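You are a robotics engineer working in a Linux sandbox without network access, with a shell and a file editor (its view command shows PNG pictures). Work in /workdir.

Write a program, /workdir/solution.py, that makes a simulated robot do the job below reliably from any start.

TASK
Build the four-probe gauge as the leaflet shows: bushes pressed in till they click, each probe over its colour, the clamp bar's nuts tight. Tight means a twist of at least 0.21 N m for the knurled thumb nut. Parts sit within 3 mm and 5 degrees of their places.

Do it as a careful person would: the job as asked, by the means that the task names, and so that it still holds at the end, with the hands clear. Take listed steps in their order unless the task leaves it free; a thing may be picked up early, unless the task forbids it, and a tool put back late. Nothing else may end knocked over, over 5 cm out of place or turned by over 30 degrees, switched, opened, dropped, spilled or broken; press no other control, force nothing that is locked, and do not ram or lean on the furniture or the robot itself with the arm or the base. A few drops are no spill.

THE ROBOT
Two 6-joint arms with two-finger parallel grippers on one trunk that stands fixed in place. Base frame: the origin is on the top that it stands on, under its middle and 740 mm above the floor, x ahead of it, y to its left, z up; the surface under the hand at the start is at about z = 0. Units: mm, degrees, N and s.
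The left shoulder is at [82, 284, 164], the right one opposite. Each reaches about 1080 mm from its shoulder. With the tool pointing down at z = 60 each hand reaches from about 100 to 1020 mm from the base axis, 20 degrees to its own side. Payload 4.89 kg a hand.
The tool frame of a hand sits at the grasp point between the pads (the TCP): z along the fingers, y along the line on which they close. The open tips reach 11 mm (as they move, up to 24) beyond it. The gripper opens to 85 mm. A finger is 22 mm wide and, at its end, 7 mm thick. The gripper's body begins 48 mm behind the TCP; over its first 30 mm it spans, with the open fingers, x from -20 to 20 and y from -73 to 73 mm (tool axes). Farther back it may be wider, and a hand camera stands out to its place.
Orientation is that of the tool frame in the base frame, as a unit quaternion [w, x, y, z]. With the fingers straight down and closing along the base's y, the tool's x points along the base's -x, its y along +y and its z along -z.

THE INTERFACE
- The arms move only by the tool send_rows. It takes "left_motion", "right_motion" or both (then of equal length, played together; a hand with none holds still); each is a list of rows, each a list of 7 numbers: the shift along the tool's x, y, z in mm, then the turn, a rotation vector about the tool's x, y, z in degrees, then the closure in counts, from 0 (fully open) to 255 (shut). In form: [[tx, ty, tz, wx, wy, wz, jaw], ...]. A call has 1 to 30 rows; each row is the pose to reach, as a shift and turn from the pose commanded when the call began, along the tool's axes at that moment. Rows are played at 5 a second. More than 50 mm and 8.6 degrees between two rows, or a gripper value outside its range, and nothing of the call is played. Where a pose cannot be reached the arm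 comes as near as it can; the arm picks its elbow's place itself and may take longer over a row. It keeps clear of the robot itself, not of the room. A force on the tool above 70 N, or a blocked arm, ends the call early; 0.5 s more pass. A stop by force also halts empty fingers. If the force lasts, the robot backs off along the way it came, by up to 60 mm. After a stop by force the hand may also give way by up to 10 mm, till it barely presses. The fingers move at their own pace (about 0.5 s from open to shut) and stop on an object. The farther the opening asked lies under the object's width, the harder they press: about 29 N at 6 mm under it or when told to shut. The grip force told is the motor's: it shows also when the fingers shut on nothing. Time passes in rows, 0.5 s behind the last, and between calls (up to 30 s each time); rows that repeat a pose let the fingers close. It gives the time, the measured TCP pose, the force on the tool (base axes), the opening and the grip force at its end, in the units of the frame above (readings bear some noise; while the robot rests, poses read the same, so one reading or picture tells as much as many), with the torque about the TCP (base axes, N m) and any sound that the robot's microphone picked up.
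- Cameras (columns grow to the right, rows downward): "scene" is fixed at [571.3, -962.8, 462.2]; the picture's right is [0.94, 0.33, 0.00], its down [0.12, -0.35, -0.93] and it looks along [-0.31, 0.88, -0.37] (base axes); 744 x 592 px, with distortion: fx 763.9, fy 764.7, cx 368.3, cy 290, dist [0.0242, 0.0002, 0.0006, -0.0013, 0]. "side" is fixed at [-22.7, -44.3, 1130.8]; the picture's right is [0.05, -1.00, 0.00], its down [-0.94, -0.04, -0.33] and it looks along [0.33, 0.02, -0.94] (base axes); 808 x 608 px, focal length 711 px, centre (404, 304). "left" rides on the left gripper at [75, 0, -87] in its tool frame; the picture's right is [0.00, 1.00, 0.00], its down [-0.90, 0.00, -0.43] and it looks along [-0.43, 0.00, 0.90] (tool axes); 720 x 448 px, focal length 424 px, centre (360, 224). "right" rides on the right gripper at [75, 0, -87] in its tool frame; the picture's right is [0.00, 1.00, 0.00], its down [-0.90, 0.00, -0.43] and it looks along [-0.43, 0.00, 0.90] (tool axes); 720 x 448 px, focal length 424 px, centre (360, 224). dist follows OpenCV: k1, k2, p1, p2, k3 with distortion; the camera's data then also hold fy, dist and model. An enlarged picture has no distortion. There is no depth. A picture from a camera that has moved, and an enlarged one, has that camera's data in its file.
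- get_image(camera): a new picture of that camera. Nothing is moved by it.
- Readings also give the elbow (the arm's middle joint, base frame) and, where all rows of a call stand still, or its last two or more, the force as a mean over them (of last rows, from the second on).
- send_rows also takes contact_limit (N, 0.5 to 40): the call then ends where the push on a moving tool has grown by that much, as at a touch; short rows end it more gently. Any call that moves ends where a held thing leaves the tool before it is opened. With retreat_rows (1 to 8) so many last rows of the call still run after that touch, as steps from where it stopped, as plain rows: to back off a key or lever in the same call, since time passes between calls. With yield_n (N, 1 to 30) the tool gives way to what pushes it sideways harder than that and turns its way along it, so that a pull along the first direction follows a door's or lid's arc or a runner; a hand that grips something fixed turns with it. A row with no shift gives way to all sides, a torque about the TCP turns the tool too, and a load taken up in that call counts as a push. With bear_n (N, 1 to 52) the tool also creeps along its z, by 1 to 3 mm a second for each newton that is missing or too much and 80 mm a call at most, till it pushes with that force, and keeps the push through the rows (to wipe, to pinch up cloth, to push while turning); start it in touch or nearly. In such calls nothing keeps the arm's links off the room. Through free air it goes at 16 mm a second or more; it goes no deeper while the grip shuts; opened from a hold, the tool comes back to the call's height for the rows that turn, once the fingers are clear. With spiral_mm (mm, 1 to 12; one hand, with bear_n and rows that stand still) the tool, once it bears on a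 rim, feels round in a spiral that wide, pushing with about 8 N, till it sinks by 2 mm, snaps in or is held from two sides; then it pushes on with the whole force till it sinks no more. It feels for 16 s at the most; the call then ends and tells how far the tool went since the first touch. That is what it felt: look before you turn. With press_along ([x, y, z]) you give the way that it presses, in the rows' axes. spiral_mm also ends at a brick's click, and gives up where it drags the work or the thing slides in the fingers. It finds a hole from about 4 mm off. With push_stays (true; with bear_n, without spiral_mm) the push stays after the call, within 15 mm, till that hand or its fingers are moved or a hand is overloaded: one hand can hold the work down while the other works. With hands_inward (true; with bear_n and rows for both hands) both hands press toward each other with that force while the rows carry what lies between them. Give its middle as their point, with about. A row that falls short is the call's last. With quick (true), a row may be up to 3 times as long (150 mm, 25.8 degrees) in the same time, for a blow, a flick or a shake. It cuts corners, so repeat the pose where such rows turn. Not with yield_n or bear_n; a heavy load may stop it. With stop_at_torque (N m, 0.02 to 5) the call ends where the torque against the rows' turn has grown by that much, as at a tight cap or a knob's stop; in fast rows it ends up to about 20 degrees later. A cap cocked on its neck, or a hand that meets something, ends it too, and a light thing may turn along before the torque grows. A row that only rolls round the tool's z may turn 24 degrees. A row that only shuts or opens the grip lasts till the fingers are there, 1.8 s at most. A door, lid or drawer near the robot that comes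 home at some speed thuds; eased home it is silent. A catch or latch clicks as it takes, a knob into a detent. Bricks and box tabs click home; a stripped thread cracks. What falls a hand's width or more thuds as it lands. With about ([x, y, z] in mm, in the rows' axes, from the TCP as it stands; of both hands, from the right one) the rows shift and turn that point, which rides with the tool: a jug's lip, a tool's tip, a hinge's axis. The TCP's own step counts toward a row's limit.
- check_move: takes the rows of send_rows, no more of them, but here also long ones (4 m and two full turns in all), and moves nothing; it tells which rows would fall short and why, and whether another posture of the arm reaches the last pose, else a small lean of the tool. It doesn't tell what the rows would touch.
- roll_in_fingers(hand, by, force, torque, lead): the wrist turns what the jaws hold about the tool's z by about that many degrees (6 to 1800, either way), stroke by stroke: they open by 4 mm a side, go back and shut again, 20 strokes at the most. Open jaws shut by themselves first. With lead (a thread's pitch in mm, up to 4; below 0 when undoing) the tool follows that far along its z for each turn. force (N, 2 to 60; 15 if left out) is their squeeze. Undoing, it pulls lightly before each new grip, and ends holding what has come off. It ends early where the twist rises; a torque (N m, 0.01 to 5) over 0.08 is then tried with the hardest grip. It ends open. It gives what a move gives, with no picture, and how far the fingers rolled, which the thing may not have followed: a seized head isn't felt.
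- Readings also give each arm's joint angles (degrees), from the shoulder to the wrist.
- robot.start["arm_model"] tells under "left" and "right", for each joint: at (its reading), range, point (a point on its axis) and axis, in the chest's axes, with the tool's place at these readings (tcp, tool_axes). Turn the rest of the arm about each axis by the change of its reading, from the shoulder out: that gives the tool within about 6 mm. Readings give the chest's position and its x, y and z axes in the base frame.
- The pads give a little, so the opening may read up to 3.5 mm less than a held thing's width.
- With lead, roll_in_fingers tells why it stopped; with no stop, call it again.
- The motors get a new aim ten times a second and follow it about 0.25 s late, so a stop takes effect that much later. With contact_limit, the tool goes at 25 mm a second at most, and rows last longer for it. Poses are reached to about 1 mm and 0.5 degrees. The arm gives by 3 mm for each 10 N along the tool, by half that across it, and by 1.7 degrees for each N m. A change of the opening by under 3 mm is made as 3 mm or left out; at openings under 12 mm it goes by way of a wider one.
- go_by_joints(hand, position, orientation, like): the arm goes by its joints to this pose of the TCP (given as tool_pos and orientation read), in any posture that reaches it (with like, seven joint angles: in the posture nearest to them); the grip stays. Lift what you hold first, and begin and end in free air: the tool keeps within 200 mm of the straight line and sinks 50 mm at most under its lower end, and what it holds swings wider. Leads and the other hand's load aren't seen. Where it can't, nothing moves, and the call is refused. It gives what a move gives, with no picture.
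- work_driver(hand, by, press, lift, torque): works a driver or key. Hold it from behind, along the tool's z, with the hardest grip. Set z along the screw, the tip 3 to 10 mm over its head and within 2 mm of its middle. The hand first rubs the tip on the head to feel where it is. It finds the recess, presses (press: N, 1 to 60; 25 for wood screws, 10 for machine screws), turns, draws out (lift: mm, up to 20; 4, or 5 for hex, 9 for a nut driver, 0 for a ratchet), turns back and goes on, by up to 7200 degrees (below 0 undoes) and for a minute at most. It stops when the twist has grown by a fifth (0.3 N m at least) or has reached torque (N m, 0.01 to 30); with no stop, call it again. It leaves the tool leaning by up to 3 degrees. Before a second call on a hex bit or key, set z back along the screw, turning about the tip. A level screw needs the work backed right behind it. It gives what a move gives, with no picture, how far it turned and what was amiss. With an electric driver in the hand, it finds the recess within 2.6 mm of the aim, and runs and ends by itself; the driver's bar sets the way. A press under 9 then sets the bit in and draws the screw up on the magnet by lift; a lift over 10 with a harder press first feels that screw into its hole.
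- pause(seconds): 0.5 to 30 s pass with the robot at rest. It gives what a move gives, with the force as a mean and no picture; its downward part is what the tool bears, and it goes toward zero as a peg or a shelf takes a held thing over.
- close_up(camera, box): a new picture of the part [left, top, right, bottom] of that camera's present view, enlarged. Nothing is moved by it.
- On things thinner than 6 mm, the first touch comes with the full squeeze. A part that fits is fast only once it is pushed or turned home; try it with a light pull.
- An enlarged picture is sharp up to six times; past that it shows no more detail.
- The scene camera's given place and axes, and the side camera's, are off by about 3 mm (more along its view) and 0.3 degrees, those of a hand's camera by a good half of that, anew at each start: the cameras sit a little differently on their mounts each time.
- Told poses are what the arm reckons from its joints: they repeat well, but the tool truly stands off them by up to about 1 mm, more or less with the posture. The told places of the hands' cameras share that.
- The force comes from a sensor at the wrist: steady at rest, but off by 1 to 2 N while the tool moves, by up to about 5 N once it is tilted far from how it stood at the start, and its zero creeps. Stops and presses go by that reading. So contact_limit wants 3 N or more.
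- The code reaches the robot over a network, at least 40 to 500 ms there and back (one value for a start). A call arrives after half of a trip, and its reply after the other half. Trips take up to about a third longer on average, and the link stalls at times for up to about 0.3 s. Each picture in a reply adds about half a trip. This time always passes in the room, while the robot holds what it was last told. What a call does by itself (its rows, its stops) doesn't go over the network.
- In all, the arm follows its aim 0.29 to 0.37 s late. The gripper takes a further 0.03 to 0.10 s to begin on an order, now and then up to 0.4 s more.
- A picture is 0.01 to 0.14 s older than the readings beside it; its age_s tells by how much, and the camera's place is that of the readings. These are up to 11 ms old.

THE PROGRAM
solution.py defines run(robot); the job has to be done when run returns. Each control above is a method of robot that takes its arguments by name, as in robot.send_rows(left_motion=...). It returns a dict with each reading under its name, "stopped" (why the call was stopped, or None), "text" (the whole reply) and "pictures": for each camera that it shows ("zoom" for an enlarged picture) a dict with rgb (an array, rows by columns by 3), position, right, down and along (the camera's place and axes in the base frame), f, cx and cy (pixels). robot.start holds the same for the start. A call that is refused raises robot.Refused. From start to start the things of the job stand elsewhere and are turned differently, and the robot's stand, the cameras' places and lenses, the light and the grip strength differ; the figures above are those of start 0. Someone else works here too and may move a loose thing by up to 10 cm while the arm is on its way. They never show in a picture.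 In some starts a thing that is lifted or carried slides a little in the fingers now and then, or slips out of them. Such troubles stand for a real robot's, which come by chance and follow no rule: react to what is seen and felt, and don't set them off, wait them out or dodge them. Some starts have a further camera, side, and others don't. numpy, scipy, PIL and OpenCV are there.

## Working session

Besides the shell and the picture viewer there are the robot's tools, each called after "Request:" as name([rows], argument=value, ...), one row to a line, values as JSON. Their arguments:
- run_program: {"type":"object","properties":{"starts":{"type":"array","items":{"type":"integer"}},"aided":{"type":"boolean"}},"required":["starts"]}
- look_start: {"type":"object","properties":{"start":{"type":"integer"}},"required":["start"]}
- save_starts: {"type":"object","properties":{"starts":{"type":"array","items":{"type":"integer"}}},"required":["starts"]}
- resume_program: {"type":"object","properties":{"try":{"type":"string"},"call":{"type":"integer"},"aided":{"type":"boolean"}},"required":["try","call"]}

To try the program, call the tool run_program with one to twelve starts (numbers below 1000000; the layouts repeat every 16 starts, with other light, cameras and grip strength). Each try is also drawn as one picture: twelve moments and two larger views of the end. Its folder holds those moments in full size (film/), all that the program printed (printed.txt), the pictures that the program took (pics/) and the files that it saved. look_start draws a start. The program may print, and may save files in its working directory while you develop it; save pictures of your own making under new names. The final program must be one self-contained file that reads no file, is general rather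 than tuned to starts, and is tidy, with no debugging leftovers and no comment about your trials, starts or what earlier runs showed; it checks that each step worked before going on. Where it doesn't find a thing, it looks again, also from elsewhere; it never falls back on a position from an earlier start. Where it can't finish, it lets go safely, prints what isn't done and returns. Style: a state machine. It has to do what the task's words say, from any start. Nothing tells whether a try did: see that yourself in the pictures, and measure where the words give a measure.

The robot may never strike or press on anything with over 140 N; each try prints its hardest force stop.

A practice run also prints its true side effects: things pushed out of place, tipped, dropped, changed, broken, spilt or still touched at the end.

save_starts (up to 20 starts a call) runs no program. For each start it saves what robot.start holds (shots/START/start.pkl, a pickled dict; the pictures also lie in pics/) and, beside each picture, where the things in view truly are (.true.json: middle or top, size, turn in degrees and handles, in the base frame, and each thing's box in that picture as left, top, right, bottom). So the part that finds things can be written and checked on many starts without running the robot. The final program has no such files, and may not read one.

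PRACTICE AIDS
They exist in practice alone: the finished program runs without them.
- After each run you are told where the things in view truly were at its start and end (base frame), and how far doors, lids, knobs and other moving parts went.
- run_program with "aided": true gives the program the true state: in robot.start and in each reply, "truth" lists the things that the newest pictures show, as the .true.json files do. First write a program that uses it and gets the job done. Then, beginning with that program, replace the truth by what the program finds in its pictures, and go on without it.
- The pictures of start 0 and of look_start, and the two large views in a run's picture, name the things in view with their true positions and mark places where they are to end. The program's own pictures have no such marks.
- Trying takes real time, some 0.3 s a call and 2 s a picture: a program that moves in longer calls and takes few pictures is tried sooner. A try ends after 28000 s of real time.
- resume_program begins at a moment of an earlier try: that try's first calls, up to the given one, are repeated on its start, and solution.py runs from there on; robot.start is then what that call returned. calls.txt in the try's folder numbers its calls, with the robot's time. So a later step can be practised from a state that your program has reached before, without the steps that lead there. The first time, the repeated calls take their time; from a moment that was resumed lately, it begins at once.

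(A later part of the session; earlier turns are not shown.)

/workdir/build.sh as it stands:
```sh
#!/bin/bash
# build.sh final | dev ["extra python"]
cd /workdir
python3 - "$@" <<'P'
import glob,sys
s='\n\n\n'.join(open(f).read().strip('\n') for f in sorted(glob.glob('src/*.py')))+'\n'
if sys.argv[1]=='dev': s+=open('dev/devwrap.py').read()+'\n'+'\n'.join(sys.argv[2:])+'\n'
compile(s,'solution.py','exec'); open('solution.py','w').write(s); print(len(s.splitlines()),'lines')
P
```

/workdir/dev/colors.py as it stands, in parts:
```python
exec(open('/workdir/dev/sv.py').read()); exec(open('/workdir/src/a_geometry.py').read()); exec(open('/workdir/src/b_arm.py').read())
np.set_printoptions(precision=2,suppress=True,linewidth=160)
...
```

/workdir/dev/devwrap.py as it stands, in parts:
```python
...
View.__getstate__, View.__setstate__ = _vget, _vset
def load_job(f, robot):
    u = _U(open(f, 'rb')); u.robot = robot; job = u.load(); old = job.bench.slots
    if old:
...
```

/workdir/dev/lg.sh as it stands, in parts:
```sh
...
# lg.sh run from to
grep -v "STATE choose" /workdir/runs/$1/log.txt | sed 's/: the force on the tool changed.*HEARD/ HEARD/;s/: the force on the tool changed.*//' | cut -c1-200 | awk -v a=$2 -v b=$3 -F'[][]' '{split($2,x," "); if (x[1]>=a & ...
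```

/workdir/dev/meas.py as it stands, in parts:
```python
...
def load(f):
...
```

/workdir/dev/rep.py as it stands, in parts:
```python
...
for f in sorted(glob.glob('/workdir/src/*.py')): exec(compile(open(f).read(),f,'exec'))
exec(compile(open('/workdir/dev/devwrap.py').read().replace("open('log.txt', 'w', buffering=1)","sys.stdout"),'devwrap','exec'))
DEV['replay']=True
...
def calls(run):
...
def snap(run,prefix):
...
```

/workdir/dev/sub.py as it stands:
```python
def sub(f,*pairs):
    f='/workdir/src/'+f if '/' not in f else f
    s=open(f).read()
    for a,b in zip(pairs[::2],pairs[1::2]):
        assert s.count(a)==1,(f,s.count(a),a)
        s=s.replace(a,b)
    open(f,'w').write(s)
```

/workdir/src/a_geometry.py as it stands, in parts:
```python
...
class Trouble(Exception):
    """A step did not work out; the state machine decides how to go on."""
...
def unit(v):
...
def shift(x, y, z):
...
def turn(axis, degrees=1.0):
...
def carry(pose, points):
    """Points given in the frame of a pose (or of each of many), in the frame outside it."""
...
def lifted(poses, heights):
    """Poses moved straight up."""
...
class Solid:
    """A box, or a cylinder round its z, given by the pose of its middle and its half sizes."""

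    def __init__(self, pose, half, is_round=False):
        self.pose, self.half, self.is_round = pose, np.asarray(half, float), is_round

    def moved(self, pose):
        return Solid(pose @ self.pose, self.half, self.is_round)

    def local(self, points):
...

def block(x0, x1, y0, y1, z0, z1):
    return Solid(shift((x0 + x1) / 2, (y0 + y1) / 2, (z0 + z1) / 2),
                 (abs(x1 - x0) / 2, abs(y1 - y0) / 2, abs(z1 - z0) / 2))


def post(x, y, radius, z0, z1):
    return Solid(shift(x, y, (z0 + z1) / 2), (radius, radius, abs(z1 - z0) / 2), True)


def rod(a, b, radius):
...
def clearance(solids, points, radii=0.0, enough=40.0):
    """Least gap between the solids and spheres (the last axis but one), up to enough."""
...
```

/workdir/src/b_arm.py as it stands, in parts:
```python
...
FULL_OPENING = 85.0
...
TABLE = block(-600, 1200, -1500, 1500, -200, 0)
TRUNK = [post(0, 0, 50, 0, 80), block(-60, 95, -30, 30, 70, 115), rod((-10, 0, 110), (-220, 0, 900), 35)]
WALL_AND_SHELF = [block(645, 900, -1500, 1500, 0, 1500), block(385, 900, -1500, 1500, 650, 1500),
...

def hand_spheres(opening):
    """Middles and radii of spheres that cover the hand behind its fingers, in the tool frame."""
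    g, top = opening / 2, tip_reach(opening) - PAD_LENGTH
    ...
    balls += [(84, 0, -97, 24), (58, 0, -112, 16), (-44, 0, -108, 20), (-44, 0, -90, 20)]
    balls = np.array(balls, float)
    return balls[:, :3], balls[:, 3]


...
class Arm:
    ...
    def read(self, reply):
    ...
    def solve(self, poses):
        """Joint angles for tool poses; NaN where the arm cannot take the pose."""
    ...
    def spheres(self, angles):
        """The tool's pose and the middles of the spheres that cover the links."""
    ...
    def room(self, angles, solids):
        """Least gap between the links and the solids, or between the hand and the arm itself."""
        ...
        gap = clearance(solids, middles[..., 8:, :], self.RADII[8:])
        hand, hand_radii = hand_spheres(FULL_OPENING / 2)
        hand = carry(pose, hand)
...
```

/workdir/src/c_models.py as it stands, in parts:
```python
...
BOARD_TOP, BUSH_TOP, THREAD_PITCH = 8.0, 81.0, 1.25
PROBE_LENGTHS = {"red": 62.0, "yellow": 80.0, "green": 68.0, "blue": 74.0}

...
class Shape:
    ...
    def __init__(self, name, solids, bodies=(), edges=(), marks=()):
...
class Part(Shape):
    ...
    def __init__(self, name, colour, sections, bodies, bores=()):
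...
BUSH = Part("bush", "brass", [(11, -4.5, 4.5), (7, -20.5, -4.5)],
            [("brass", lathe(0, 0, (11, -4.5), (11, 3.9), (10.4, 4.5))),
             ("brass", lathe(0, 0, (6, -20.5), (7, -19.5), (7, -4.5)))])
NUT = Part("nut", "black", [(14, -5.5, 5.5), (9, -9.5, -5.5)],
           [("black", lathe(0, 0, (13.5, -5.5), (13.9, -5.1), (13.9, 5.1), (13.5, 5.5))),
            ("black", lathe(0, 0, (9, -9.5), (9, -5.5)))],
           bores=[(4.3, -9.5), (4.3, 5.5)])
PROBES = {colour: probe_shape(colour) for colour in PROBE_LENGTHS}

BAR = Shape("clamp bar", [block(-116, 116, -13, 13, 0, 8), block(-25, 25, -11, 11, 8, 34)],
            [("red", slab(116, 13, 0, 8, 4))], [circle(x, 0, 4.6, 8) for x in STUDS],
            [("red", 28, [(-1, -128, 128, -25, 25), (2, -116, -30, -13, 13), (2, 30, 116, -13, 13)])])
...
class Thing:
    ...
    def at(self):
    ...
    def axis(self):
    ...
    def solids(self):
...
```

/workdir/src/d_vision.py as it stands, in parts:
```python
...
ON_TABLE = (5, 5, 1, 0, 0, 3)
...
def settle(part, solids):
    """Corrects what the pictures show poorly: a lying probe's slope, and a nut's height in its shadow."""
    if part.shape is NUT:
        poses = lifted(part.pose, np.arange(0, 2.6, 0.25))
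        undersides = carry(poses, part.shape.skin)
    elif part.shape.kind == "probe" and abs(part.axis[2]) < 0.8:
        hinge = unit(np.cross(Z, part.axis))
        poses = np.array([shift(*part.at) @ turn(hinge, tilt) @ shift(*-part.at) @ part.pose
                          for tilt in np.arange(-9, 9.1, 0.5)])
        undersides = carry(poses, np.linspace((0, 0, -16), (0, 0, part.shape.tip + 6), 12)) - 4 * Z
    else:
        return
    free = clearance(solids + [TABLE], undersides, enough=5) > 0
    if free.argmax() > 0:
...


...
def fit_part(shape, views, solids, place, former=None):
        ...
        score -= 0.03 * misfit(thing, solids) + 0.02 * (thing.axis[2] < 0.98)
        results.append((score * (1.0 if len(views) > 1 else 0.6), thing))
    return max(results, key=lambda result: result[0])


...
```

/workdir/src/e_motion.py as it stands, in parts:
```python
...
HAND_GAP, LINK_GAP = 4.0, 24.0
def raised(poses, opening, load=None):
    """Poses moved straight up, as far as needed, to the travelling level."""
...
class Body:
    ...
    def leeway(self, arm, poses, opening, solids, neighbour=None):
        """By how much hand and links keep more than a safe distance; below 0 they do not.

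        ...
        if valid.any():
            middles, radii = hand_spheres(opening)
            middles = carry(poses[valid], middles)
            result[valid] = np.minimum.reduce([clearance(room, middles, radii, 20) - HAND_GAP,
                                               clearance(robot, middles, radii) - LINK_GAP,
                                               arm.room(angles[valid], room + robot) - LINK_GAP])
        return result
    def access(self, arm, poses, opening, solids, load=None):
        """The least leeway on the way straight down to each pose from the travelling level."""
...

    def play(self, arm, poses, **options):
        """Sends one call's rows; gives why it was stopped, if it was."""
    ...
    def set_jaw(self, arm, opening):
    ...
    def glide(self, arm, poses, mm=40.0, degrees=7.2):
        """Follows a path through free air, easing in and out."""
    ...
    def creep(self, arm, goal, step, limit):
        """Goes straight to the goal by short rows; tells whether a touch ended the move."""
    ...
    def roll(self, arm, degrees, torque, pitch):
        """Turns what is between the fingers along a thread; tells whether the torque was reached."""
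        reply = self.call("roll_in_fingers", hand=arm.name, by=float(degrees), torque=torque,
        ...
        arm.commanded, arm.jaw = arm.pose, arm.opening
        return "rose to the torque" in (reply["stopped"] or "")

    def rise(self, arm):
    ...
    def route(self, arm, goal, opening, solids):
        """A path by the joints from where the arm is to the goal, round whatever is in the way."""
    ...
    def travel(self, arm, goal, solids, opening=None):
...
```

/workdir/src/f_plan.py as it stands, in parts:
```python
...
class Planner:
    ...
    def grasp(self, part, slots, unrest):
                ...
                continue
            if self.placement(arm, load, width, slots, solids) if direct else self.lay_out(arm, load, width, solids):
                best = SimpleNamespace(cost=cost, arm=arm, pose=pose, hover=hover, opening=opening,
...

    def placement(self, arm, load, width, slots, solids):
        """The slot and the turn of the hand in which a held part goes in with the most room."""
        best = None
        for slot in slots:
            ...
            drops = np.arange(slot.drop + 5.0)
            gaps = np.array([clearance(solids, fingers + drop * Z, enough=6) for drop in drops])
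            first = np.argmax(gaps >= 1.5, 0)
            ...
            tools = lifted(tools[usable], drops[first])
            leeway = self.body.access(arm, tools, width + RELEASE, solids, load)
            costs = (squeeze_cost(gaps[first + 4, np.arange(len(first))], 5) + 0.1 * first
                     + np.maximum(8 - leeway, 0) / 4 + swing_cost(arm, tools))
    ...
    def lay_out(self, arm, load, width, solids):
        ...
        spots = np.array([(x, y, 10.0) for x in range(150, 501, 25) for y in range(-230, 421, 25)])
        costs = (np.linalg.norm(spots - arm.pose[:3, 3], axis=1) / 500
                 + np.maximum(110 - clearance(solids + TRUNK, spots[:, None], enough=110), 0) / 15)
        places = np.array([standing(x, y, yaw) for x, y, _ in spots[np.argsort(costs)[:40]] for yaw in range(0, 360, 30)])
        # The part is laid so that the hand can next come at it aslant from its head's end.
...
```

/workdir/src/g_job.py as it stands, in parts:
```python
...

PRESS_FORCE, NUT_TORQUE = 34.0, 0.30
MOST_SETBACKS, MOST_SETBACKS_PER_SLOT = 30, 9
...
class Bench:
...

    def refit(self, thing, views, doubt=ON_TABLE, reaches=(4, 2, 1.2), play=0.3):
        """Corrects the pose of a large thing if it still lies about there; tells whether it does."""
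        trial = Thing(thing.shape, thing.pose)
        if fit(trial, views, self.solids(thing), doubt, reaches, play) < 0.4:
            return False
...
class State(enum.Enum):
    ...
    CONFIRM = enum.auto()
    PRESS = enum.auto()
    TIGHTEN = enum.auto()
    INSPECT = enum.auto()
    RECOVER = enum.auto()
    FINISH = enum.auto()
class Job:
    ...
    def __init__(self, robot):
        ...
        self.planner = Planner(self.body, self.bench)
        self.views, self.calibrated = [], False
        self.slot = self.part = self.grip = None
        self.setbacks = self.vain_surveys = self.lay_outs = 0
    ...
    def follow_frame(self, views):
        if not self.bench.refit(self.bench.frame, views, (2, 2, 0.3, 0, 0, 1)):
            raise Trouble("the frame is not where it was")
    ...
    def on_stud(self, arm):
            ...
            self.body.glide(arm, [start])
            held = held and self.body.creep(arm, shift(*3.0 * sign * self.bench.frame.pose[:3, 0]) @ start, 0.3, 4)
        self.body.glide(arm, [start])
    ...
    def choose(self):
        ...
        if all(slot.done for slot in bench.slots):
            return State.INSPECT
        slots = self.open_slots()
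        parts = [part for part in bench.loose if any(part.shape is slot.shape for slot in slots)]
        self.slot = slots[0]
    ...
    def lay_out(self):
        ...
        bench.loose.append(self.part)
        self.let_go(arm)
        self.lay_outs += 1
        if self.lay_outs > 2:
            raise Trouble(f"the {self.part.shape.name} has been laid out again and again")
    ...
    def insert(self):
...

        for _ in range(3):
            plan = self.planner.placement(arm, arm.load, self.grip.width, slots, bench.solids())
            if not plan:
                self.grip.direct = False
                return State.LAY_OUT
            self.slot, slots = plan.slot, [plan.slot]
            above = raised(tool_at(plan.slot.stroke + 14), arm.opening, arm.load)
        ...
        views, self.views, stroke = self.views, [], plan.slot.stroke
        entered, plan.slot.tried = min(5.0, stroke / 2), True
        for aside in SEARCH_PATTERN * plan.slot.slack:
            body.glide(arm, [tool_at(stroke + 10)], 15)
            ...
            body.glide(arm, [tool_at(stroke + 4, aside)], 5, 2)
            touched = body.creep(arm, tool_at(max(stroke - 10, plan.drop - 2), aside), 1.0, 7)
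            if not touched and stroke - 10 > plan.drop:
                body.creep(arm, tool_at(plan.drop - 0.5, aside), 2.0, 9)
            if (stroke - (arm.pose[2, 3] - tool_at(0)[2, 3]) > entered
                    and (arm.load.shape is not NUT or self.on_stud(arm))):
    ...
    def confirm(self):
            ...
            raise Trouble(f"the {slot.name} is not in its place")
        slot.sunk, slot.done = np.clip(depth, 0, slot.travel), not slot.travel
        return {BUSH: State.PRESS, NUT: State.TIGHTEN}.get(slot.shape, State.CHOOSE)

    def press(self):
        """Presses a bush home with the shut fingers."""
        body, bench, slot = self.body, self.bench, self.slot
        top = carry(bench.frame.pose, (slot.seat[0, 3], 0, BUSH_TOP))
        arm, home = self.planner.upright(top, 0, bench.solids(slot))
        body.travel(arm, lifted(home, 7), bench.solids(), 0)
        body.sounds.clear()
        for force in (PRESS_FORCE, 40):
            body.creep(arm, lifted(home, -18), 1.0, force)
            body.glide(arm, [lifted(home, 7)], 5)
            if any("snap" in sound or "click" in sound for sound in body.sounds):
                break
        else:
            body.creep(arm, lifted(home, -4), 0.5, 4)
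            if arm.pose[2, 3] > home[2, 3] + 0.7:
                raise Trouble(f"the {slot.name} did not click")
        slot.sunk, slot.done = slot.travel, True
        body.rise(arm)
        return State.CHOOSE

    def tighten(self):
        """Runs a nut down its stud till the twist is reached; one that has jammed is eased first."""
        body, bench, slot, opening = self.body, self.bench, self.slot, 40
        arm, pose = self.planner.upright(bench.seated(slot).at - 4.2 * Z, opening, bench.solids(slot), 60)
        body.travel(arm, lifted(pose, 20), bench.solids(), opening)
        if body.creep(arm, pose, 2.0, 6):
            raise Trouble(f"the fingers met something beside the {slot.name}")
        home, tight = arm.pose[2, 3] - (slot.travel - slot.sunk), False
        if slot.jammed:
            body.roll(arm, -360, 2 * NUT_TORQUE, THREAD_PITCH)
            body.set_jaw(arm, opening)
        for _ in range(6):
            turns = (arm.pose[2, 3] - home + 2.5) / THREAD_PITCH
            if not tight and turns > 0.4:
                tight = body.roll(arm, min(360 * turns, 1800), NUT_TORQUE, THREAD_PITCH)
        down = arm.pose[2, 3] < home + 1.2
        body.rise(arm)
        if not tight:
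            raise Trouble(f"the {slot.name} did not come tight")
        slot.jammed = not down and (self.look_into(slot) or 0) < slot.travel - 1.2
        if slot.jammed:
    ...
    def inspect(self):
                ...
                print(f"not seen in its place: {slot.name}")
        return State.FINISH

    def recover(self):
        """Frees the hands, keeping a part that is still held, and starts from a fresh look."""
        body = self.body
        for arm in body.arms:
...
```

View /tmp/a.png

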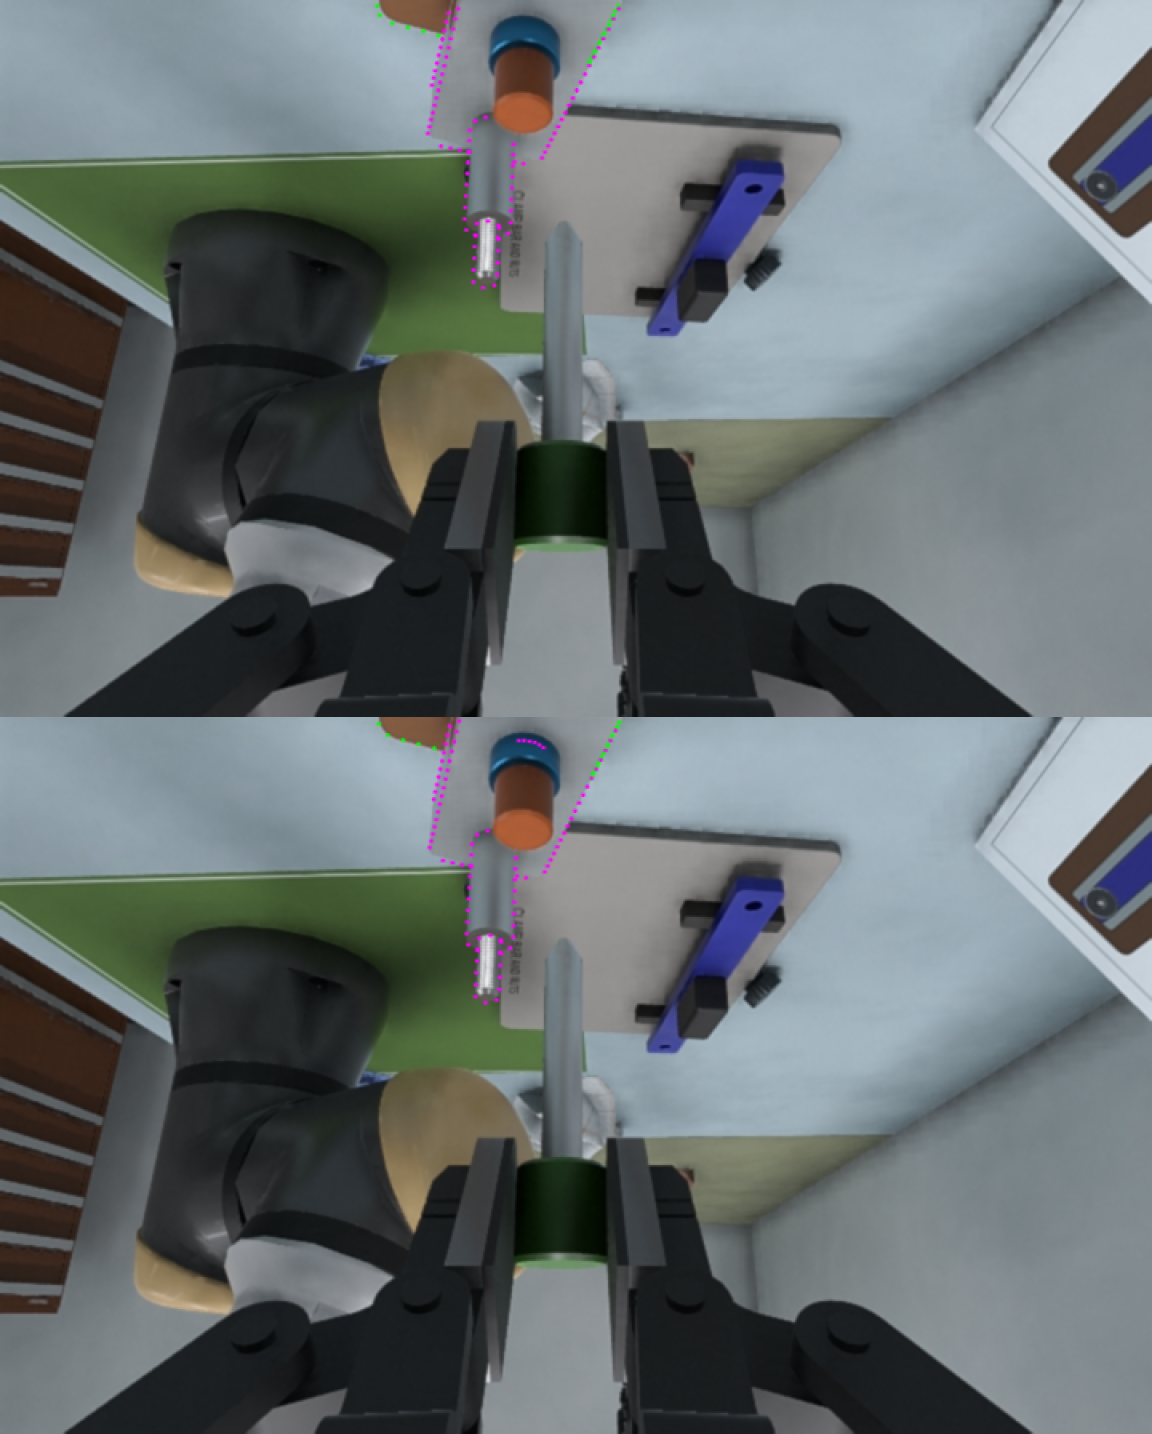

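```bash
cd /workdir && export OMP_NUM_THREADS=1 OPENBLAS_NUM_THREADS=1 && cat > /tmp/a.py <<'P'
exec(open('/workdir/dev/rep.py').read())
c=calls('015_start7')
for k in range(60,65):
    n,kw,r=c[k]
    print(k+1,n,{a:b for a,b in kw.items() if 'motion' not in a},len(kw.get('left_motion',[])),r['left_tool_pos'],r['left_orientation'],r['left_joint angles'],r['stopped'],[ (a,b) for a,b in r.items() if not a.startswith(('left_','right_','chest')) and a not in('truth','text','pictures','stopped')])
print(c[63][2]['text'][-500:])
print(np.array(c[63][1]['left_motion'])[[0,5,10,-2,-1]])
job,R=snap('015_start7','0062_insert')
arm=job.holder()
print('load',arm.load.at,arm.load.axis)
sl=job.open_slots(BUSH)
print(job.planner.placement(arm,arm.load,22,sl,job.bench.solids()))
job,R=snap('015_start7','0054_pick')
g=job.planner.grasp(job.part,job.open_slots(BUSH),0); print(g.load.at,g.load.axis,job.planner.placement(g.arm,g.load,22,sl,job.bench.solids()))
job,R=snap('015_start7','0062_lay_out')
arm=job.holder()
rest=job.planner.lay_out(arm,arm.load,22,job.bench.solids()); print(rest.pose, arm.solve(rest.pose))
top=raised(lifted(rest.pose,20),arm.opening,arm.load)
ps=job.body.route(arm,top,arm.opening,job.bench.solids())
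print(arm.solve(ps)[::4])
P
python3 /tmp/a.py
```

```text
61 send_rows {'contact_limit': 25} 10 [186.4, 164.9, 68.9] [0.342, 0.041, 0.934, 0.094] [68.6, -1.6, 0.0, 155.5, 161.4, 131.0, 60.7] None [('clock', 174.0), ("left joints allow a turn about the tool's z of", [230.0, -110.0])]
62 send_rows {} 8 [186.3, 165.3, 187.7] [0.343, 0.041, 0.934, 0.095] [68.7, -25.2, 0.0, 144.7, 127.0, 131.0, 60.8] None [('clock', 176.4), ("left joints allow a turn about the tool's z of", [230.0, -110.0])]
63 send_rows {} 25 [186.2, 414.2, 185.9] [-0.106, 0.881, -0.237, -0.395] [-7.8, -24.3, 0.0, 134.9, 69.1, 117.3, 152.6] None [('clock', 182.8), ("left joints allow a turn about the tool's z of", [320.0, -20.0])]
64 send_rows {} 10 [186.1, 414.2, 86.7] [-0.107, 0.881, -0.237, -0.396] [-7.7, -13.2, 0.0, 145.6, 90.7, 117.4, 152.6] None [('clock', 185.1), ('left hand out of reach, approached as far as the arm can', "row 7 (row 7: the arm would meet the robot's body; short by 13.0 mm and 0.0 degrees)"), ("left joints allow a turn about the tool's z of", [40.0, -10.0])]
65 send_rows {'contact_limit': 25} 20 [185.3, 413.9, 185.5] [-0.106, 0.881, -0.237, -0.395] [-7.8, -24.5, 0.0, 135.1, 69.1, 117.3, 152.6] None [('clock', 189.9), ("left joints allow a turn about the tool's z of", [320.0, -20.0])]
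t by 13.0 mm and 0.0 degrees)
right_tool_pos: [320.3, -609.8, 269.6]
right_orientation: [0.002, 0.001, 1.0, 0.0]
right_wrist_force: [1.2, -0.2, -0.8]
right_wrist_torque: [0.03, 0.18, -0.01]
right_finger_gap: 85.3
right_finger_force: 0.0
right_joint angles: [-60.8, -27.9, 0.0, 122.0, 94.2, 89.8, -60.7]
right_elbow: [-30.8, -243.0, 540.0]
left joints allow a turn about the tool's z of: [40.0, -10.0]
chest position: [-0.1, -0.0, 164.0]
chest axes: [[1.0, 0.0, 0.0], [0.0, 1.0, 0.0], [0.0, 0.0, 1.0]]Traceback (most recent call last):
  File "/tmp/a.py", line 7, in <module>
    print(np.array(c[63][1]['left_motion'])[[0,5,10,-2,-1]])
          ~~~~~~~~~~~~~~~~~~~~~~~~~~~~~~~~~^^^^^^^^^^^^^^^^
IndexError: index 10 is out of bounds for axis 0 with size 10
```

```bash
cd /workdir && export OMP_NUM_THREADS=1 OPENBLAS_NUM_THREADS=1 && cat > /tmp/a.py <<'P'
exec(open('/workdir/dev/rep.py').read())
job,R=snap('015_start7','0062_insert')
arm=job.holder()
print('load',arm.load.at,arm.load.axis)
sl=job.open_slots(BUSH)
print(job.planner.placement(arm,arm.load,22,sl,job.bench.solids()))
job,R=snap('015_start7','0054_pick')
g=job.planner.grasp(job.part,job.open_slots(BUSH),0); print(g.load.at,g.load.axis,job.planner.placement(g.arm,g.load,22,sl,job.bench.solids()))
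job,R=snap('015_start7','0062_lay_out')
arm=job.holder()
rest=job.planner.lay_out(arm,arm.load,22,job.bench.solids()); print(rest.pose, arm.solve(rest.pose))
for z in (100,87,74,50,rest.pose[2,3]):
    P=lifted(rest.pose,z-rest.pose[2,3]); a=arm.solve(P)
    pose,mid=arm.spheres(a); hand,hr=hand_spheres(42); hand=carry(pose,hand)
    out=[]
    for near,nr,far in ((hand,hr,arm.ROOT),(hand,hr,arm.FORE),(mid[arm.WRIST],arm.RADII[arm.WRIST],arm.ROOT)):
        d=np.linalg.norm(near[:,None]-mid[None,far],axis=-1)-nr[:,None]-arm.RADII[far]
        out.append((d.min().round(),np.unravel_index(d.argmin(),d.shape)))
    print(z,a,job.body.leeway(arm,P[None],29,job.bench.solids()),out)
print(arm.shoulder)
P
python3 /tmp/a.py; grep -h "out of reach\|!!!" runs/01[2345]*/log.txt runs/01[2345]*/calls.txt | cut -c1-200 | head; head -3 runs/015_start7/calls.txt | cut -c1-300
```

```text
load [ 4.8  0.  20.2] [ 0.58  0.   -0.81]
None
[   0     1s]       grasp 0.4s left cost 4.4 direct True w 22.0 open 35.0 tilt 41 lean 35 camside False at [ 5.    0.   20.89] tcp [186.49 164.96  28.91]
[ 5.    0.   20.89] [ 0.58  0.   -0.82] namespace(cost=np.float64(1.0733797306577868), slot=<__main__.Slot object at 0x7f460663e8b0>, seat=array([[-0.98,  0.17,  0.  , 60.  ],
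       [-0.17, -0.98,  0.  ,  0.  ],
       [ 0.  ,  0.  ,  1.  , 77.7 ],
       [ 0.  ,  0.  ,  0.  ,  1.  ]]), drop=np.float64(8.0))
[[  0.58  -0.5   -0.65 185.27]
 [ -0.33  -0.87   0.37 414.07]
 [ -0.75   0.    -0.67  29.26]
 [  0.     0.     0.     1.  ]] [ -7.92  -2.41 150.26 106.43 117.26 152.56]
100 [ -7.92 -15.66 144.48  87.4  117.26 152.56] [16.] [(np.float64(49.0), (np.int64(8), np.int64(5))), (np.float64(124.0), (np.int64(18), np.int64(7))), (np.float64(118.0), (np.int64(12), np.int64(5)))]
87 [ -7.92 -13.67 145.71  90.62 117.26 152.56] [16.] [(np.float64(53.0), (np.int64(8), np.int64(5))), (np.float64(127.0), (np.int64(18), np.int64(7))), (np.float64(113.0), (np.int64(5), np.int64(9)))]
74 [ -7.92 -11.49 146.87  93.96 117.26 152.56] [16.] [(np.float64(55.0), (np.int64(7), np.int64(1))), (np.float64(130.0), (np.int64(18), np.int64(7))), (np.float64(105.0), (np.int64(5), np.int64(9)))]
50 [ -7.92  -6.92 148.81 100.47 117.26 152.56] [16.] [(np.float64(57.0), (np.int64(7), np.int64(0))), (np.float64(135.0), (np.int64(18), np.int64(7))), (np.float64(92.0), (np.int64(5), np.int64(9)))]
29.255593775313436 [ -7.92  -2.41 150.26 106.43 117.26 152.56] [3.29] [(np.float64(55.0), (np.int64(7), np.int64(0))), (np.float64(138.0), (np.int64(15), np.int64(7))), (np.float64(83.0), (np.int64(5), np.int64(9)))]
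[ 59.9 420.  164. ]
1 1.9 s send_rows
2 4.5 s send_rows
3 7.8 s send_rows
```

```bash
cd /workdir && export OMP_NUM_THREADS=1 OPENBLAS_NUM_THREADS=1 && python3 - <<'P'
exec(open('/workdir/dev/sub.py').read())
sub('a_geometry.py',
'''    def __init__(self, pose, half, is_round=False):
        self.pose, self.half, self.is_round = pose, np.asarray(half, float), is_round

    def moved(self, pose):
        return Solid(pose @ self.pose, self.half, self.is_round)
''',
'''    def __init__(self, pose, half, is_round=False, colour=None):
        self.pose, self.half, self.is_round, self.colour = pose, np.asarray(half, float), is_round, colour

    def moved(self, pose):
        return Solid(pose @ self.pose, self.half, self.is_round, self.colour)
''',
'''def block(x0, x1, y0, y1, z0, z1):
    return Solid(shift((x0 + x1) / 2, (y0 + y1) / 2, (z0 + z1) / 2),
                 (abs(x1 - x0) / 2, abs(y1 - y0) / 2, abs(z1 - z0) / 2))


def post(x, y, radius, z0, z1):
    return Solid(shift(x, y, (z0 + z1) / 2), (radius, radius, abs(z1 - z0) / 2), True)
''',
'''def block(x0, x1, y0, y1, z0, z1, colour=None):
    return Solid(shift((x0 + x1) / 2, (y0 + y1) / 2, (z0 + z1) / 2),
                 (abs(x1 - x0) / 2, abs(y1 - y0) / 2, abs(z1 - z0) / 2), False, colour)


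def post(x, y, radius, z0, z1, colour=None):
    return Solid(shift(x, y, (z0 + z1) / 2), (radius, radius, abs(z1 - z0) / 2), True, colour)
''')
sub('b_arm.py',
"TRUNK = [post(0, 0, 50, 0, 80), block(-60, 95, -30, 30, 70, 115), rod((-10, 0, 110), (-220, 0, 900), 35)]",
'''TRUNK = [post(0, 0, 50, 0, 80, "black"), block(-60, 95, -30, 30, 70, 115, "black"),
         rod((-10, 0, 110), (-220, 0, 900), 35)]''',
'''def hand_spheres(opening):
    """Middles and radii of spheres that cover the hand behind its fingers, in the tool frame."""''',
'''def hand_spheres(opening, fingers=False):
    """Middles and radii of spheres that cover the hand, or that behind its fingers, in the tool frame."""''',
'''    balls = np.array(balls, float)
''',
'''    balls = np.array(balls + [(0, side * (g + 5), 10, 30) for side in (-1, 1) if fingers], float)
''',
"hand_spheres(FULL_OPENING / 2)", "hand_spheres(FULL_OPENING / 2, True)")
sub('c_models.py', '[block(-116, 116, -13, 13, 0, 8), block', '[block(-116, 116, -13, 13, 0, 8, "red"), block')
sub('d_vision.py',
'''    elif part.shape.kind == "probe" and abs(part.axis[2]) < 0.8:
        hinge = unit(np.cross(Z, part.axis))
        poses = np.array([shift(*part.at) @ turn(hinge, tilt) @ shift(*-part.at) @ part.pose
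                          for tilt in np.arange(-9, 9.1, 0.5)])
        undersides = carry(poses, np.linspace((0, 0, -16), (0, 0, part.shape.tip + 6), 12)) - 4 * Z
''',
'''    elif part.shape.kind == "probe" and abs(part.axis[2]) < 0.8:
        hinge = unit(np.cross(Z, part.axis))
        poses = np.array([shift(*part.at) @ turn(hinge, tilt) @ shift(*-part.at) @ part.pose
                          for tilt in np.arange(-9, 9.1, 0.5)])
        # Head and shaft both rest on something, so an error in the head's height is the shaft's too.
        error = np.clip(clearance(solids + [TABLE], part.at[None]) - 9.8, -2.5, 2.5)
        undersides = carry(poses, np.linspace((0, 0, -16), (0, 0, part.shape.tip + 6), 12)) - (4 + error) * Z
''',
'''        results.append((score * (1.0 if len(views) > 1 else 0.6), thing))
''',
'''        alike = [solid for solid in solids + TRUNK if solid.colour == shape.colour]
        score -= 0.2 * (clearance(alike, thing.at[None]) < 28)
        results.append((score * (1.0 if len(views) > 1 else 0.6), thing))
''')
sub('e_motion.py',
'''            middles, radii = hand_spheres(opening)
            middles = carry(poses[valid], middles)
            result[valid] = np.minimum.reduce([clearance(room, middles, radii, 20) - HAND_GAP,
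                                               clearance(robot, middles, radii) - LINK_GAP,
''',
'''            middles, radii = hand_spheres(opening, True)
            middles = carry(poses[valid], middles)
            result[valid] = np.minimum.reduce([clearance(room, middles[:, :-2], radii[:-2], 20) - HAND_GAP,
                                               clearance(robot, middles, radii) - LINK_GAP,
''',
'''        """Turns what is between the fingers along a thread; tells whether the torque was reached."""''',
'''        """Turns what is between the fingers along a thread: how many mm, and whether it came tight."""''',
'''        return "rose to the torque" in (reply["stopped"] or "")
''',
'''        rolled = np.copysign(reply["fingers rolled"], degrees)
        return rolled / 360 * pitch, "rose to the torque" in (reply["stopped"] or "")
''',
'''    def play(self, arm''',
'''    def heard(self, *words):
        """Whether one of these sounds came since this was last asked."""
        sounds, self.sounds = " ".join(self.sounds), []
        return any(word in sounds for word in words)

    def play(self, arm''')
sub('f_plan.py',
'''            if self.placement(arm, load, width, slots, solids) if direct''',
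'''            if self.placement(arm, load, width, slots, solids, 0.7) if direct''',
'''    def placement(self, arm, load, width, slots, solids):
        """The slot and the turn of the hand in which a held part goes in with the most room."""
        best = None''',
'''    def placement(self, arm, load, width, slots, solids, reserve=0.0):
        """The slot and the turn of the hand in which a held part goes in with the most room."""
        best = None''',
"gaps = np.array([clearance(solids, fingers + drop * Z, enough=6) for drop in drops])",
"gaps = np.array([clearance(solids, fingers + drop * Z, enough=6) - reserve for drop in drops])",
"            leeway = self.body.access(arm, tools, width + RELEASE, solids, load)\n",
"            leeway = self.body.access(arm, tools, width + RELEASE, solids, load) - 2 * reserve\n",
'''        costs = (np.linalg.norm(spots - arm.pose[:3, 3], axis=1) / 500
                 + np.maximum(110 - clearance(solids + TRUNK, spots[:, None], enough=110), 0) / 15)
''',
'''        robot = TRUNK + [post(*each.shoulder[:2], 120, 0, 200) for each in self.body.arms]
        costs = (np.linalg.norm(spots - arm.pose[:3, 3], axis=1) / 500
                 + np.maximum(110 - clearance(solids + robot, spots[:, None], enough=110), 0) / 15)
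''')
s=open('src/g_job.py').read()
a=s.index('    def press(self'); b=s.index('    def recover(self')
s=s[:a]+'''    def press(self):
        """Presses a bush home with the shut fingers; if its probe has prised it loose, through that."""
        body, bench, slot = self.body, self.bench, self.slot
        top = carry(bench.frame.pose @ slot.seat, (slot.shape.top - slot.travel) * Z)
        arm, home = self.planner.upright(top, 0, bench.solids(slot))
        body.travel(arm, lifted(home, 7), bench.solids(), 0)
        body.heard()
        for force in PRESS_FORCES:
            body.creep(arm, lifted(home, -18), 1.0, force)
            body.glide(arm, [lifted(home, 7)], 5)
            if body.heard("snap", "click"):
                break
        else:
            body.creep(arm, lifted(home, -4), 0.5, 4)
            if arm.pose[2, 3] > home[2, 3] + 0.7:
                raise Trouble(f"the {slot.name} did not click")
        slot.sunk, slot.done, slot.jammed = slot.travel, True, False
        body.rise(arm)
        return State.CHOOSE

    def inspect(self):
        """Looks the probes over once more before the bar covers them."""
        bench, self.inspected = self.bench, True
        slots = [slot for slot in bench.slots if slot.shape in PROBES.values()]
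        views = self.look_round(np.array([bench.seated(slot).at + 10 * Z for slot in slots]), bench.solids(), 2, 200)
        self.follow_frame(views)
        for slot in slots:
            slot.done = self.depth_in(slot, views) is not None
        return State.CHOOSE

    def tighten(self):
        """Runs a nut down its stud till the twist is reached; one that has jammed is eased first."""
        body, bench, slot, opening = self.body, self.bench, self.slot, 40
        arm, pose = self.planner.upright(bench.seated(slot).at - 3.2 * Z, opening, bench.solids(slot), 60)
        body.travel(arm, lifted(pose, 20), bench.solids(), opening)
        if body.creep(arm, pose, 2.0, 6):
            raise Trouble(f"the fingers met something beside the {slot.name}")
        depth, tight = slot.sunk, False
        if slot.jammed:
            depth += body.roll(arm, -360, 2 * NUT_TORQUE, THREAD_PITCH)[0]
            body.set_jaw(arm, opening)
        for _ in range(6):
            turns = (slot.travel + 2.5 - depth) / THREAD_PITCH
            if not tight and turns > 0.2:
                advance, tight = body.roll(arm, min(360 * turns, 1800), NUT_TORQUE, THREAD_PITCH)
                depth += advance
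                slot.sunk = np.clip(depth, 0, slot.travel)
        body.rise(arm)
        if not tight:
            raise Trouble(f"the {slot.name} did not come tight")
        slot.jammed = depth < slot.travel - 1 and (self.look_into(slot) or 0) < slot.travel - 1
        if slot.jammed:
            raise Trouble(f"the {slot.name} has jammed above the bar")
        slot.sunk, slot.done = slot.travel, True
        return State.CHOOSE

'''+s[b:]
open('src/g_job.py','w').write(s)
sub('g_job.py',
"PRESS_FORCE, NUT_TORQUE = 34.0, 0.30", "PRESS_FORCES, NUT_TORQUE = (34.0, 40.0), 0.30",
'''    PRESS = enum.auto()
    TIGHTEN = enum.auto()
    INSPECT = enum.auto()
''','''    PRESS = enum.auto()
    INSPECT = enum.auto()
    TIGHTEN = enum.auto()
''',
"        self.views, self.calibrated = [], False\n", "        self.views, self.calibrated, self.inspected = [], False, False\n",
'''    def refit(self, thing, views, doubt=ON_TABLE, reaches=(4, 2, 1.2), play=0.3):''',
'''    def refit(self, thing, views, doubt=ON_TABLE, reaches=(4, 2, 1.2), least=0.4):''',
"doubt, reaches, play) < 0.4:", "doubt, reaches, 0.3) < least:",
"self.bench.refit(self.bench.frame, views, (2, 2, 0.3, 0, 0, 1)):", "self.bench.refit(self.bench.frame, views, (2, 2, 0.3, 0, 0, 1), least=0.3):",
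'''            return State.INSPECT
        slots = self.open_slots()
''','''            return State.FINISH
        slots = self.open_slots()
        if slots[0].shape is BAR and not self.inspected:
            return State.INSPECT
''',
'''        entered, plan.slot.tried = min(5.0, stroke / 2), True
''','''        entered, plan.slot.tried = min(7.0, stroke / 2, stroke - plan.drop - 2.5), True
        # Where a probe binds it is let go to slide in by itself, since a push would prise its bush loose.
        push = 4 if plan.slot.shape in PROBES.values() else 10
        body.heard()
''',
'''            touched = body.creep(arm, tool_at(max(stroke - 10, plan.drop - 2), aside), 1.0, 7)
            if not touched and stroke - 10 > plan.drop:
                body.creep(arm, tool_at(plan.drop - 0.5, aside), 2.0, 9)
''','''            touched = body.creep(arm, tool_at(max(stroke - 12, plan.drop - 2), aside), 1.0, 7)
            if not touched and stroke - 12 > plan.drop:
                body.creep(arm, tool_at(plan.drop - 0.5, aside), 1.5, push)
            plan.slot.jammed |= body.heard("pop")
''',
'''        for _ in range(3):
            if arm.pose[2, 3] - tool_at(plan.drop)[2, 3] < 2.5:
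                break
            body.creep(arm, lifted(arm.commanded, tool_at(plan.drop)[2, 3] - arm.commanded[2, 3]), 1.5, 12)
        self.let_go(arm)
''','''        self.let_go(arm)
        plan.slot.jammed |= body.heard("pop")
''',
'''        slot.sunk, slot.done = np.clip(depth, 0, slot.travel), not slot.travel
        return {BUSH: State.PRESS, NUT: State.TIGHTEN}.get(slot.shape, State.CHOOSE)
''','''        slot.sunk = np.clip(depth, 0, slot.sunk)
        if slot.shape is NUT:
            return State.TIGHTEN
        if slot.shape is BUSH or slot.jammed and slot.shape is not BAR:
            return State.PRESS
        slot.done = True
        return State.CHOOSE
''')
P
grep -n "refit(" src/g_job.py; grep -c "contact_limit': 4}" runs/015*/log.txt; grep "contact_limit': 4}" runs/015*/log.txt | sed 's/: the force on the tool changed.*//' | cut -c1-190
```

```text
40:    def refit(self, thing, views, doubt=ON_TABLE, reaches=(4, 2, 1.2), least=0.4):
120:        if not self.bench.refit(self.bench.frame, views, (2, 2, 0.3, 0, 0, 1), least=0.3):
219:            if old and bench.refit(old, self.views):
249:            bench.refit(thing, self.views)
302:            if not bench.refit(part, views, (5, 5, 2, 2, 2, 3)):
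309:                bench.refit(thing, views, (1, 1, 0.5, 0, 0, 0.3), (2, 1.2))
runs/015_start1/log.txt:4
runs/015_start5/log.txt:4
runs/015_start6/log.txt:4
runs/015_start7/log.txt:4
runs/015_start1/log.txt:[ 532  1060s]     send_rows left {'contact_limit': 4} [331.3, 6.7, 154.1] F [1.1, 0.0, 0.2] gap 27.9 27.2 STOP stopped in row 9 (left hand)
runs/015_start1/log.txt:[ 534  1066s]     send_rows left {'contact_limit': 4} [331.3, 6.8, 154.1] F [0.7, -0.5, 0.2] gap 27.9 27.0 STOP stopped in row 9 (left hand)
runs/015_start1/log.txt:[ 572  1320s]     send_rows right {'contact_limit': 4} [252.0, -185.6, 153.6] F [0.1, -0.1, 0.7] gap 27.2 24.2 STOP stopped in row 6 (right hand)
runs/015_start1/log.txt:[ 574  1328s]     send_rows right {'contact_limit': 4} [252.3, -184.8, 154.3] F [-0.2, -0.7, 0.6] gap 27.2 24.2 STOP stopped in row 7 (right hand)
runs/015_start5/log.txt:[ 432   864s]     send_rows right {'contact_limit': 4} [170.3, -98.7, 153.5] F [-0.4, -1.2, -0.4] gap 28.0 26.3 STOP stopped in row 8 (right hand)
runs/015_start5/log.txt:[ 434   871s]     send_rows right {'contact_limit': 4} [170.4, -98.5, 153.4] F [-0.6, -0.6, -0.6] gap 28.0 25.6 STOP stopped in row 8 (right hand)
runs/015_start5/log.txt:[ 471  1114s]     send_rows right {'contact_limit': 4} [369.8, -75.5, 153.8] F [1.7, -0.2, -0.6] gap 27.2 25.8 STOP stopped in row 11 (right hand)
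runs/015_start5/log.txt:[ 473  1122s]     send_rows right {'contact_limit': 4} [370.5, -75.4, 153.5] F [-0.3, -0.1, -0.6] gap 27.2 26.2 STOP stopped in row 8 (right hand)
runs/015_start6/log.txt:[ 520   994s]     send_rows right {'contact_limit': 4} [354.6, -142.7, 154.9] F [0.3, -1.4, -2.3] gap 27.2 18.8 STOP stopped in row 4 (right hand)
runs/015_start6/log.txt:[ 522  1001s]     send_rows right {'contact_limit': 4} [354.7, -143.0, 156.6] F [0.6, 0.3, -0.5] gap 27.2 18.9 STOP stopped in row 10 (right hand)
runs/015_start6/log.txt:[ 592  1300s]     send_rows right {'contact_limit': 4} [371.0, 60.5, 151.7] F [0.4, -0.4, -2.3] gap 27.6 16.8 STOP stopped in row 8 (right hand)
runs/015_start6/log.txt:[ 594  1308s]     send_rows right {'contact_limit': 4} [371.0, 60.1, 152.5] F [-0.7, 0.3, 0.0] gap 27.6 16.9 STOP stopped in row 7 (right hand)
runs/015_start7/log.txt:[ 504   962s]     send_rows right {'contact_limit': 4} [282.9, -176.5, 153.3] F [-0.7, 1.3, 0.5] gap 27.4 26.1 STOP stopped in row 7 (right hand)
runs/015_start7/log.txt:[ 506   967s]     send_rows right {'contact_limit': 4} [283.0, -176.5, 153.3] F [-0.8, 0.6, 0.6] gap 27.4 25.6 STOP stopped in row 3 (right hand)
runs/015_start7/log.txt:[ 544  1207s]     send_rows right {'contact_limit': 4} [371.2, 2.0, 152.5] F [1.3, 1.9, -2.2] gap 27.4 25.5 STOP stopped in row 7 (right hand)
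runs/015_start7/log.txt:[ 546  1214s]     send_rows right {'contact_limit': 4} [371.4, 2.4, 153.5] F [0.1, 1.0, -0.6] gap 27.4 25.8 STOP stopped in row 10 (right hand)
```

```bash
cd /workdir && export OMP_NUM_THREADS=1 OPENBLAS_NUM_THREADS=1 && sed -i 's/shift(\*3.0 \* sign/shift(*3.6 * sign/' src/g_job.py && python3 - <<'P'
exec(open('/workdir/dev/sub.py').read())
sub('/workdir/dev/devwrap.py',"def load_job(f, robot):","Solid.colour = None\ndef load_job(f, robot):")
P
(python3 dev/ex.py probe 015_start1 015_start5 2>&1 | grep -v "tilt [0-3] " > /tmp/e1.txt &  python3 dev/ex.py probe 015_start6 015_start7 2>&1 | grep -v "tilt [0-3] " > /tmp/e2.txt; wait); cat /tmp/e1.txt /tmp/e2.txt; ./build.sh dev
```

```text
015_start1 0319 red probe [400.9 207.3  17.7] tilt 82 (err [-0.4 -0.3 -0.5] true tilt 83)
015_start1 0339 red probe [403.3 409.7  10.2] tilt 83 (err [-0.1  0.6  0.5] true tilt 83)
015_start1 0371 green probe [211.6 148.6   9.9] tilt 95 (err [ 1.2  1.  -0.1] true tilt 95)
015_start1 0391 green probe [327.7 394.9   9.4] tilt 84 (err [ 0.   0.8 -0.1] true tilt 84)
015_start5 0286 green probe [347.6  51.1   7.9] tilt 93 (err [-0.4  0.3 -3. ] true tilt 95)
015_start5 0306 green probe [476.2 268.    7.8] tilt 84 (err [-0.7  0.2 -1.8] true tilt 84)
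015_start5 0349 red probe [271.5 234.4  16.3] tilt 83 (err [-0.1  0.4 -1.4] true tilt 83)
015_start6 0291 NONE
015_start6 0323 green probe [346.5 121.2  14.9] tilt 85 (err [-1.4  0.1 -2.5] true tilt 84)
015_start6 0344 green probe [151.3 169.9   7.8] tilt 84 (err [-0.4  0.3 -2. ] true tilt 84)
015_start6 0381 red probe [443.8 345.5   7.5] tilt 83 (err [-1.   1.2 -2. ] true tilt 83)
015_start6 0401 red probe [150.7 170.8   7.9] tilt 83 (err [-0.4  0.6 -1.7] true tilt 83)
015_start7 0331 green probe [396.1  51.1   7.3] tilt 92 (err [ 0.6 -0.  -4. ] true tilt 96)
015_start7 0352 green probe [495.8 345.9   7.3] tilt 84 (err [ 0.5  0.7 -2.3] true tilt 84)
015_start7 0395 red probe [241.9 145.8  15.9] tilt 83 (err [ 0.9  0.  -1.7] true tilt 83)
015_start7 0416 red probe [500.4 345.    8.1] tilt 83 (err [ 1.   1.  -1.6] true tilt 83)
2027 lines
```

```bash
cd /workdir && export OMP_NUM_THREADS=1 OPENBLAS_NUM_THREADS=1 && python3 - <<'P'
exec(open('/workdir/dev/sub.py').read())
sub('d_vision.py',
'''        # Head and shaft both rest on something, so an error in the head's height is the shaft's too.
        error = np.clip(clearance(solids + [TABLE], part.at[None]) - 9.8, -2.5, 2.5)
        undersides = carry(poses, np.linspace((0, 0, -16), (0, 0, part.shape.tip + 6), 12)) - (4 + error) * Z
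''',
'''        undersides = carry(poses, np.linspace((0, 0, -16), (0, 0, part.shape.tip + 6), 12)) - 4 * Z
        if abs(part.at[2] - LYING_HEAD) < 3.5:
            table = TABLE.moved(shift(0, 0, part.at[2] - LYING_HEAD))
''',
'''    if part.shape is NUT:
        poses = lifted(part.pose, np.arange(0, 2.6, 0.25))''',
'''    table = TABLE
    if part.shape is NUT:
        poses = lifted(part.pose, np.arange(0, 2.6, 0.25))''',
"    free = clearance(solids + [TABLE], undersides, enough=5) > 0", "    free = clearance(solids + [table], undersides, enough=5) > 0")
sub('c_models.py', 'PROBE_LENGTHS = {', 'LYING_HEAD = 9.8  # The height of a probe\'s head when it lies on the table.\nPROBE_LENGTHS = {')
P
(python3 dev/ex.py green 015_start1 015_start5 2>&1 | grep -v "tilt [0-3] " > /tmp/e1.txt &  python3 dev/ex.py green 015_start6 015_start7 2>&1 | grep -v "tilt [0-3] " > /tmp/e2.txt; wait); cat /tmp/e1.txt /tmp/e2.txt; ./build.sh dev
```

```text
015_start1 0371 green probe [211.6 148.6   9.9] tilt 95 (err [ 1.2  1.  -0.1] true tilt 95)
015_start1 0391 green probe [327.7 394.9   9.4] tilt 84 (err [ 0.   0.8 -0.1] true tilt 84)
015_start5 0286 green probe [347.6  51.1   7.9] tilt 96 (err [-0.5  0.2 -1.5] true tilt 95)
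015_start5 0306 green probe [476.2 268.    7.8] tilt 84 (err [-0.7  0.2 -1.8] true tilt 84)
015_start6 0323 green probe [346.5 121.2  14.9] tilt 86 (err [-1.3  0.1 -2.1] true tilt 84)
015_start6 0344 green probe [151.3 169.9   7.8] tilt 84 (err [-0.4  0.3 -2. ] true tilt 84)
015_start7 0331 green probe [396.1  51.1   7.3] tilt 97 (err [ 0.6 -0.2 -1.6] true tilt 96)
015_start7 0352 green probe [495.8 345.9   7.3] tilt 84 (err [ 0.5  0.7 -2.3] true tilt 84)
2029 lines
```

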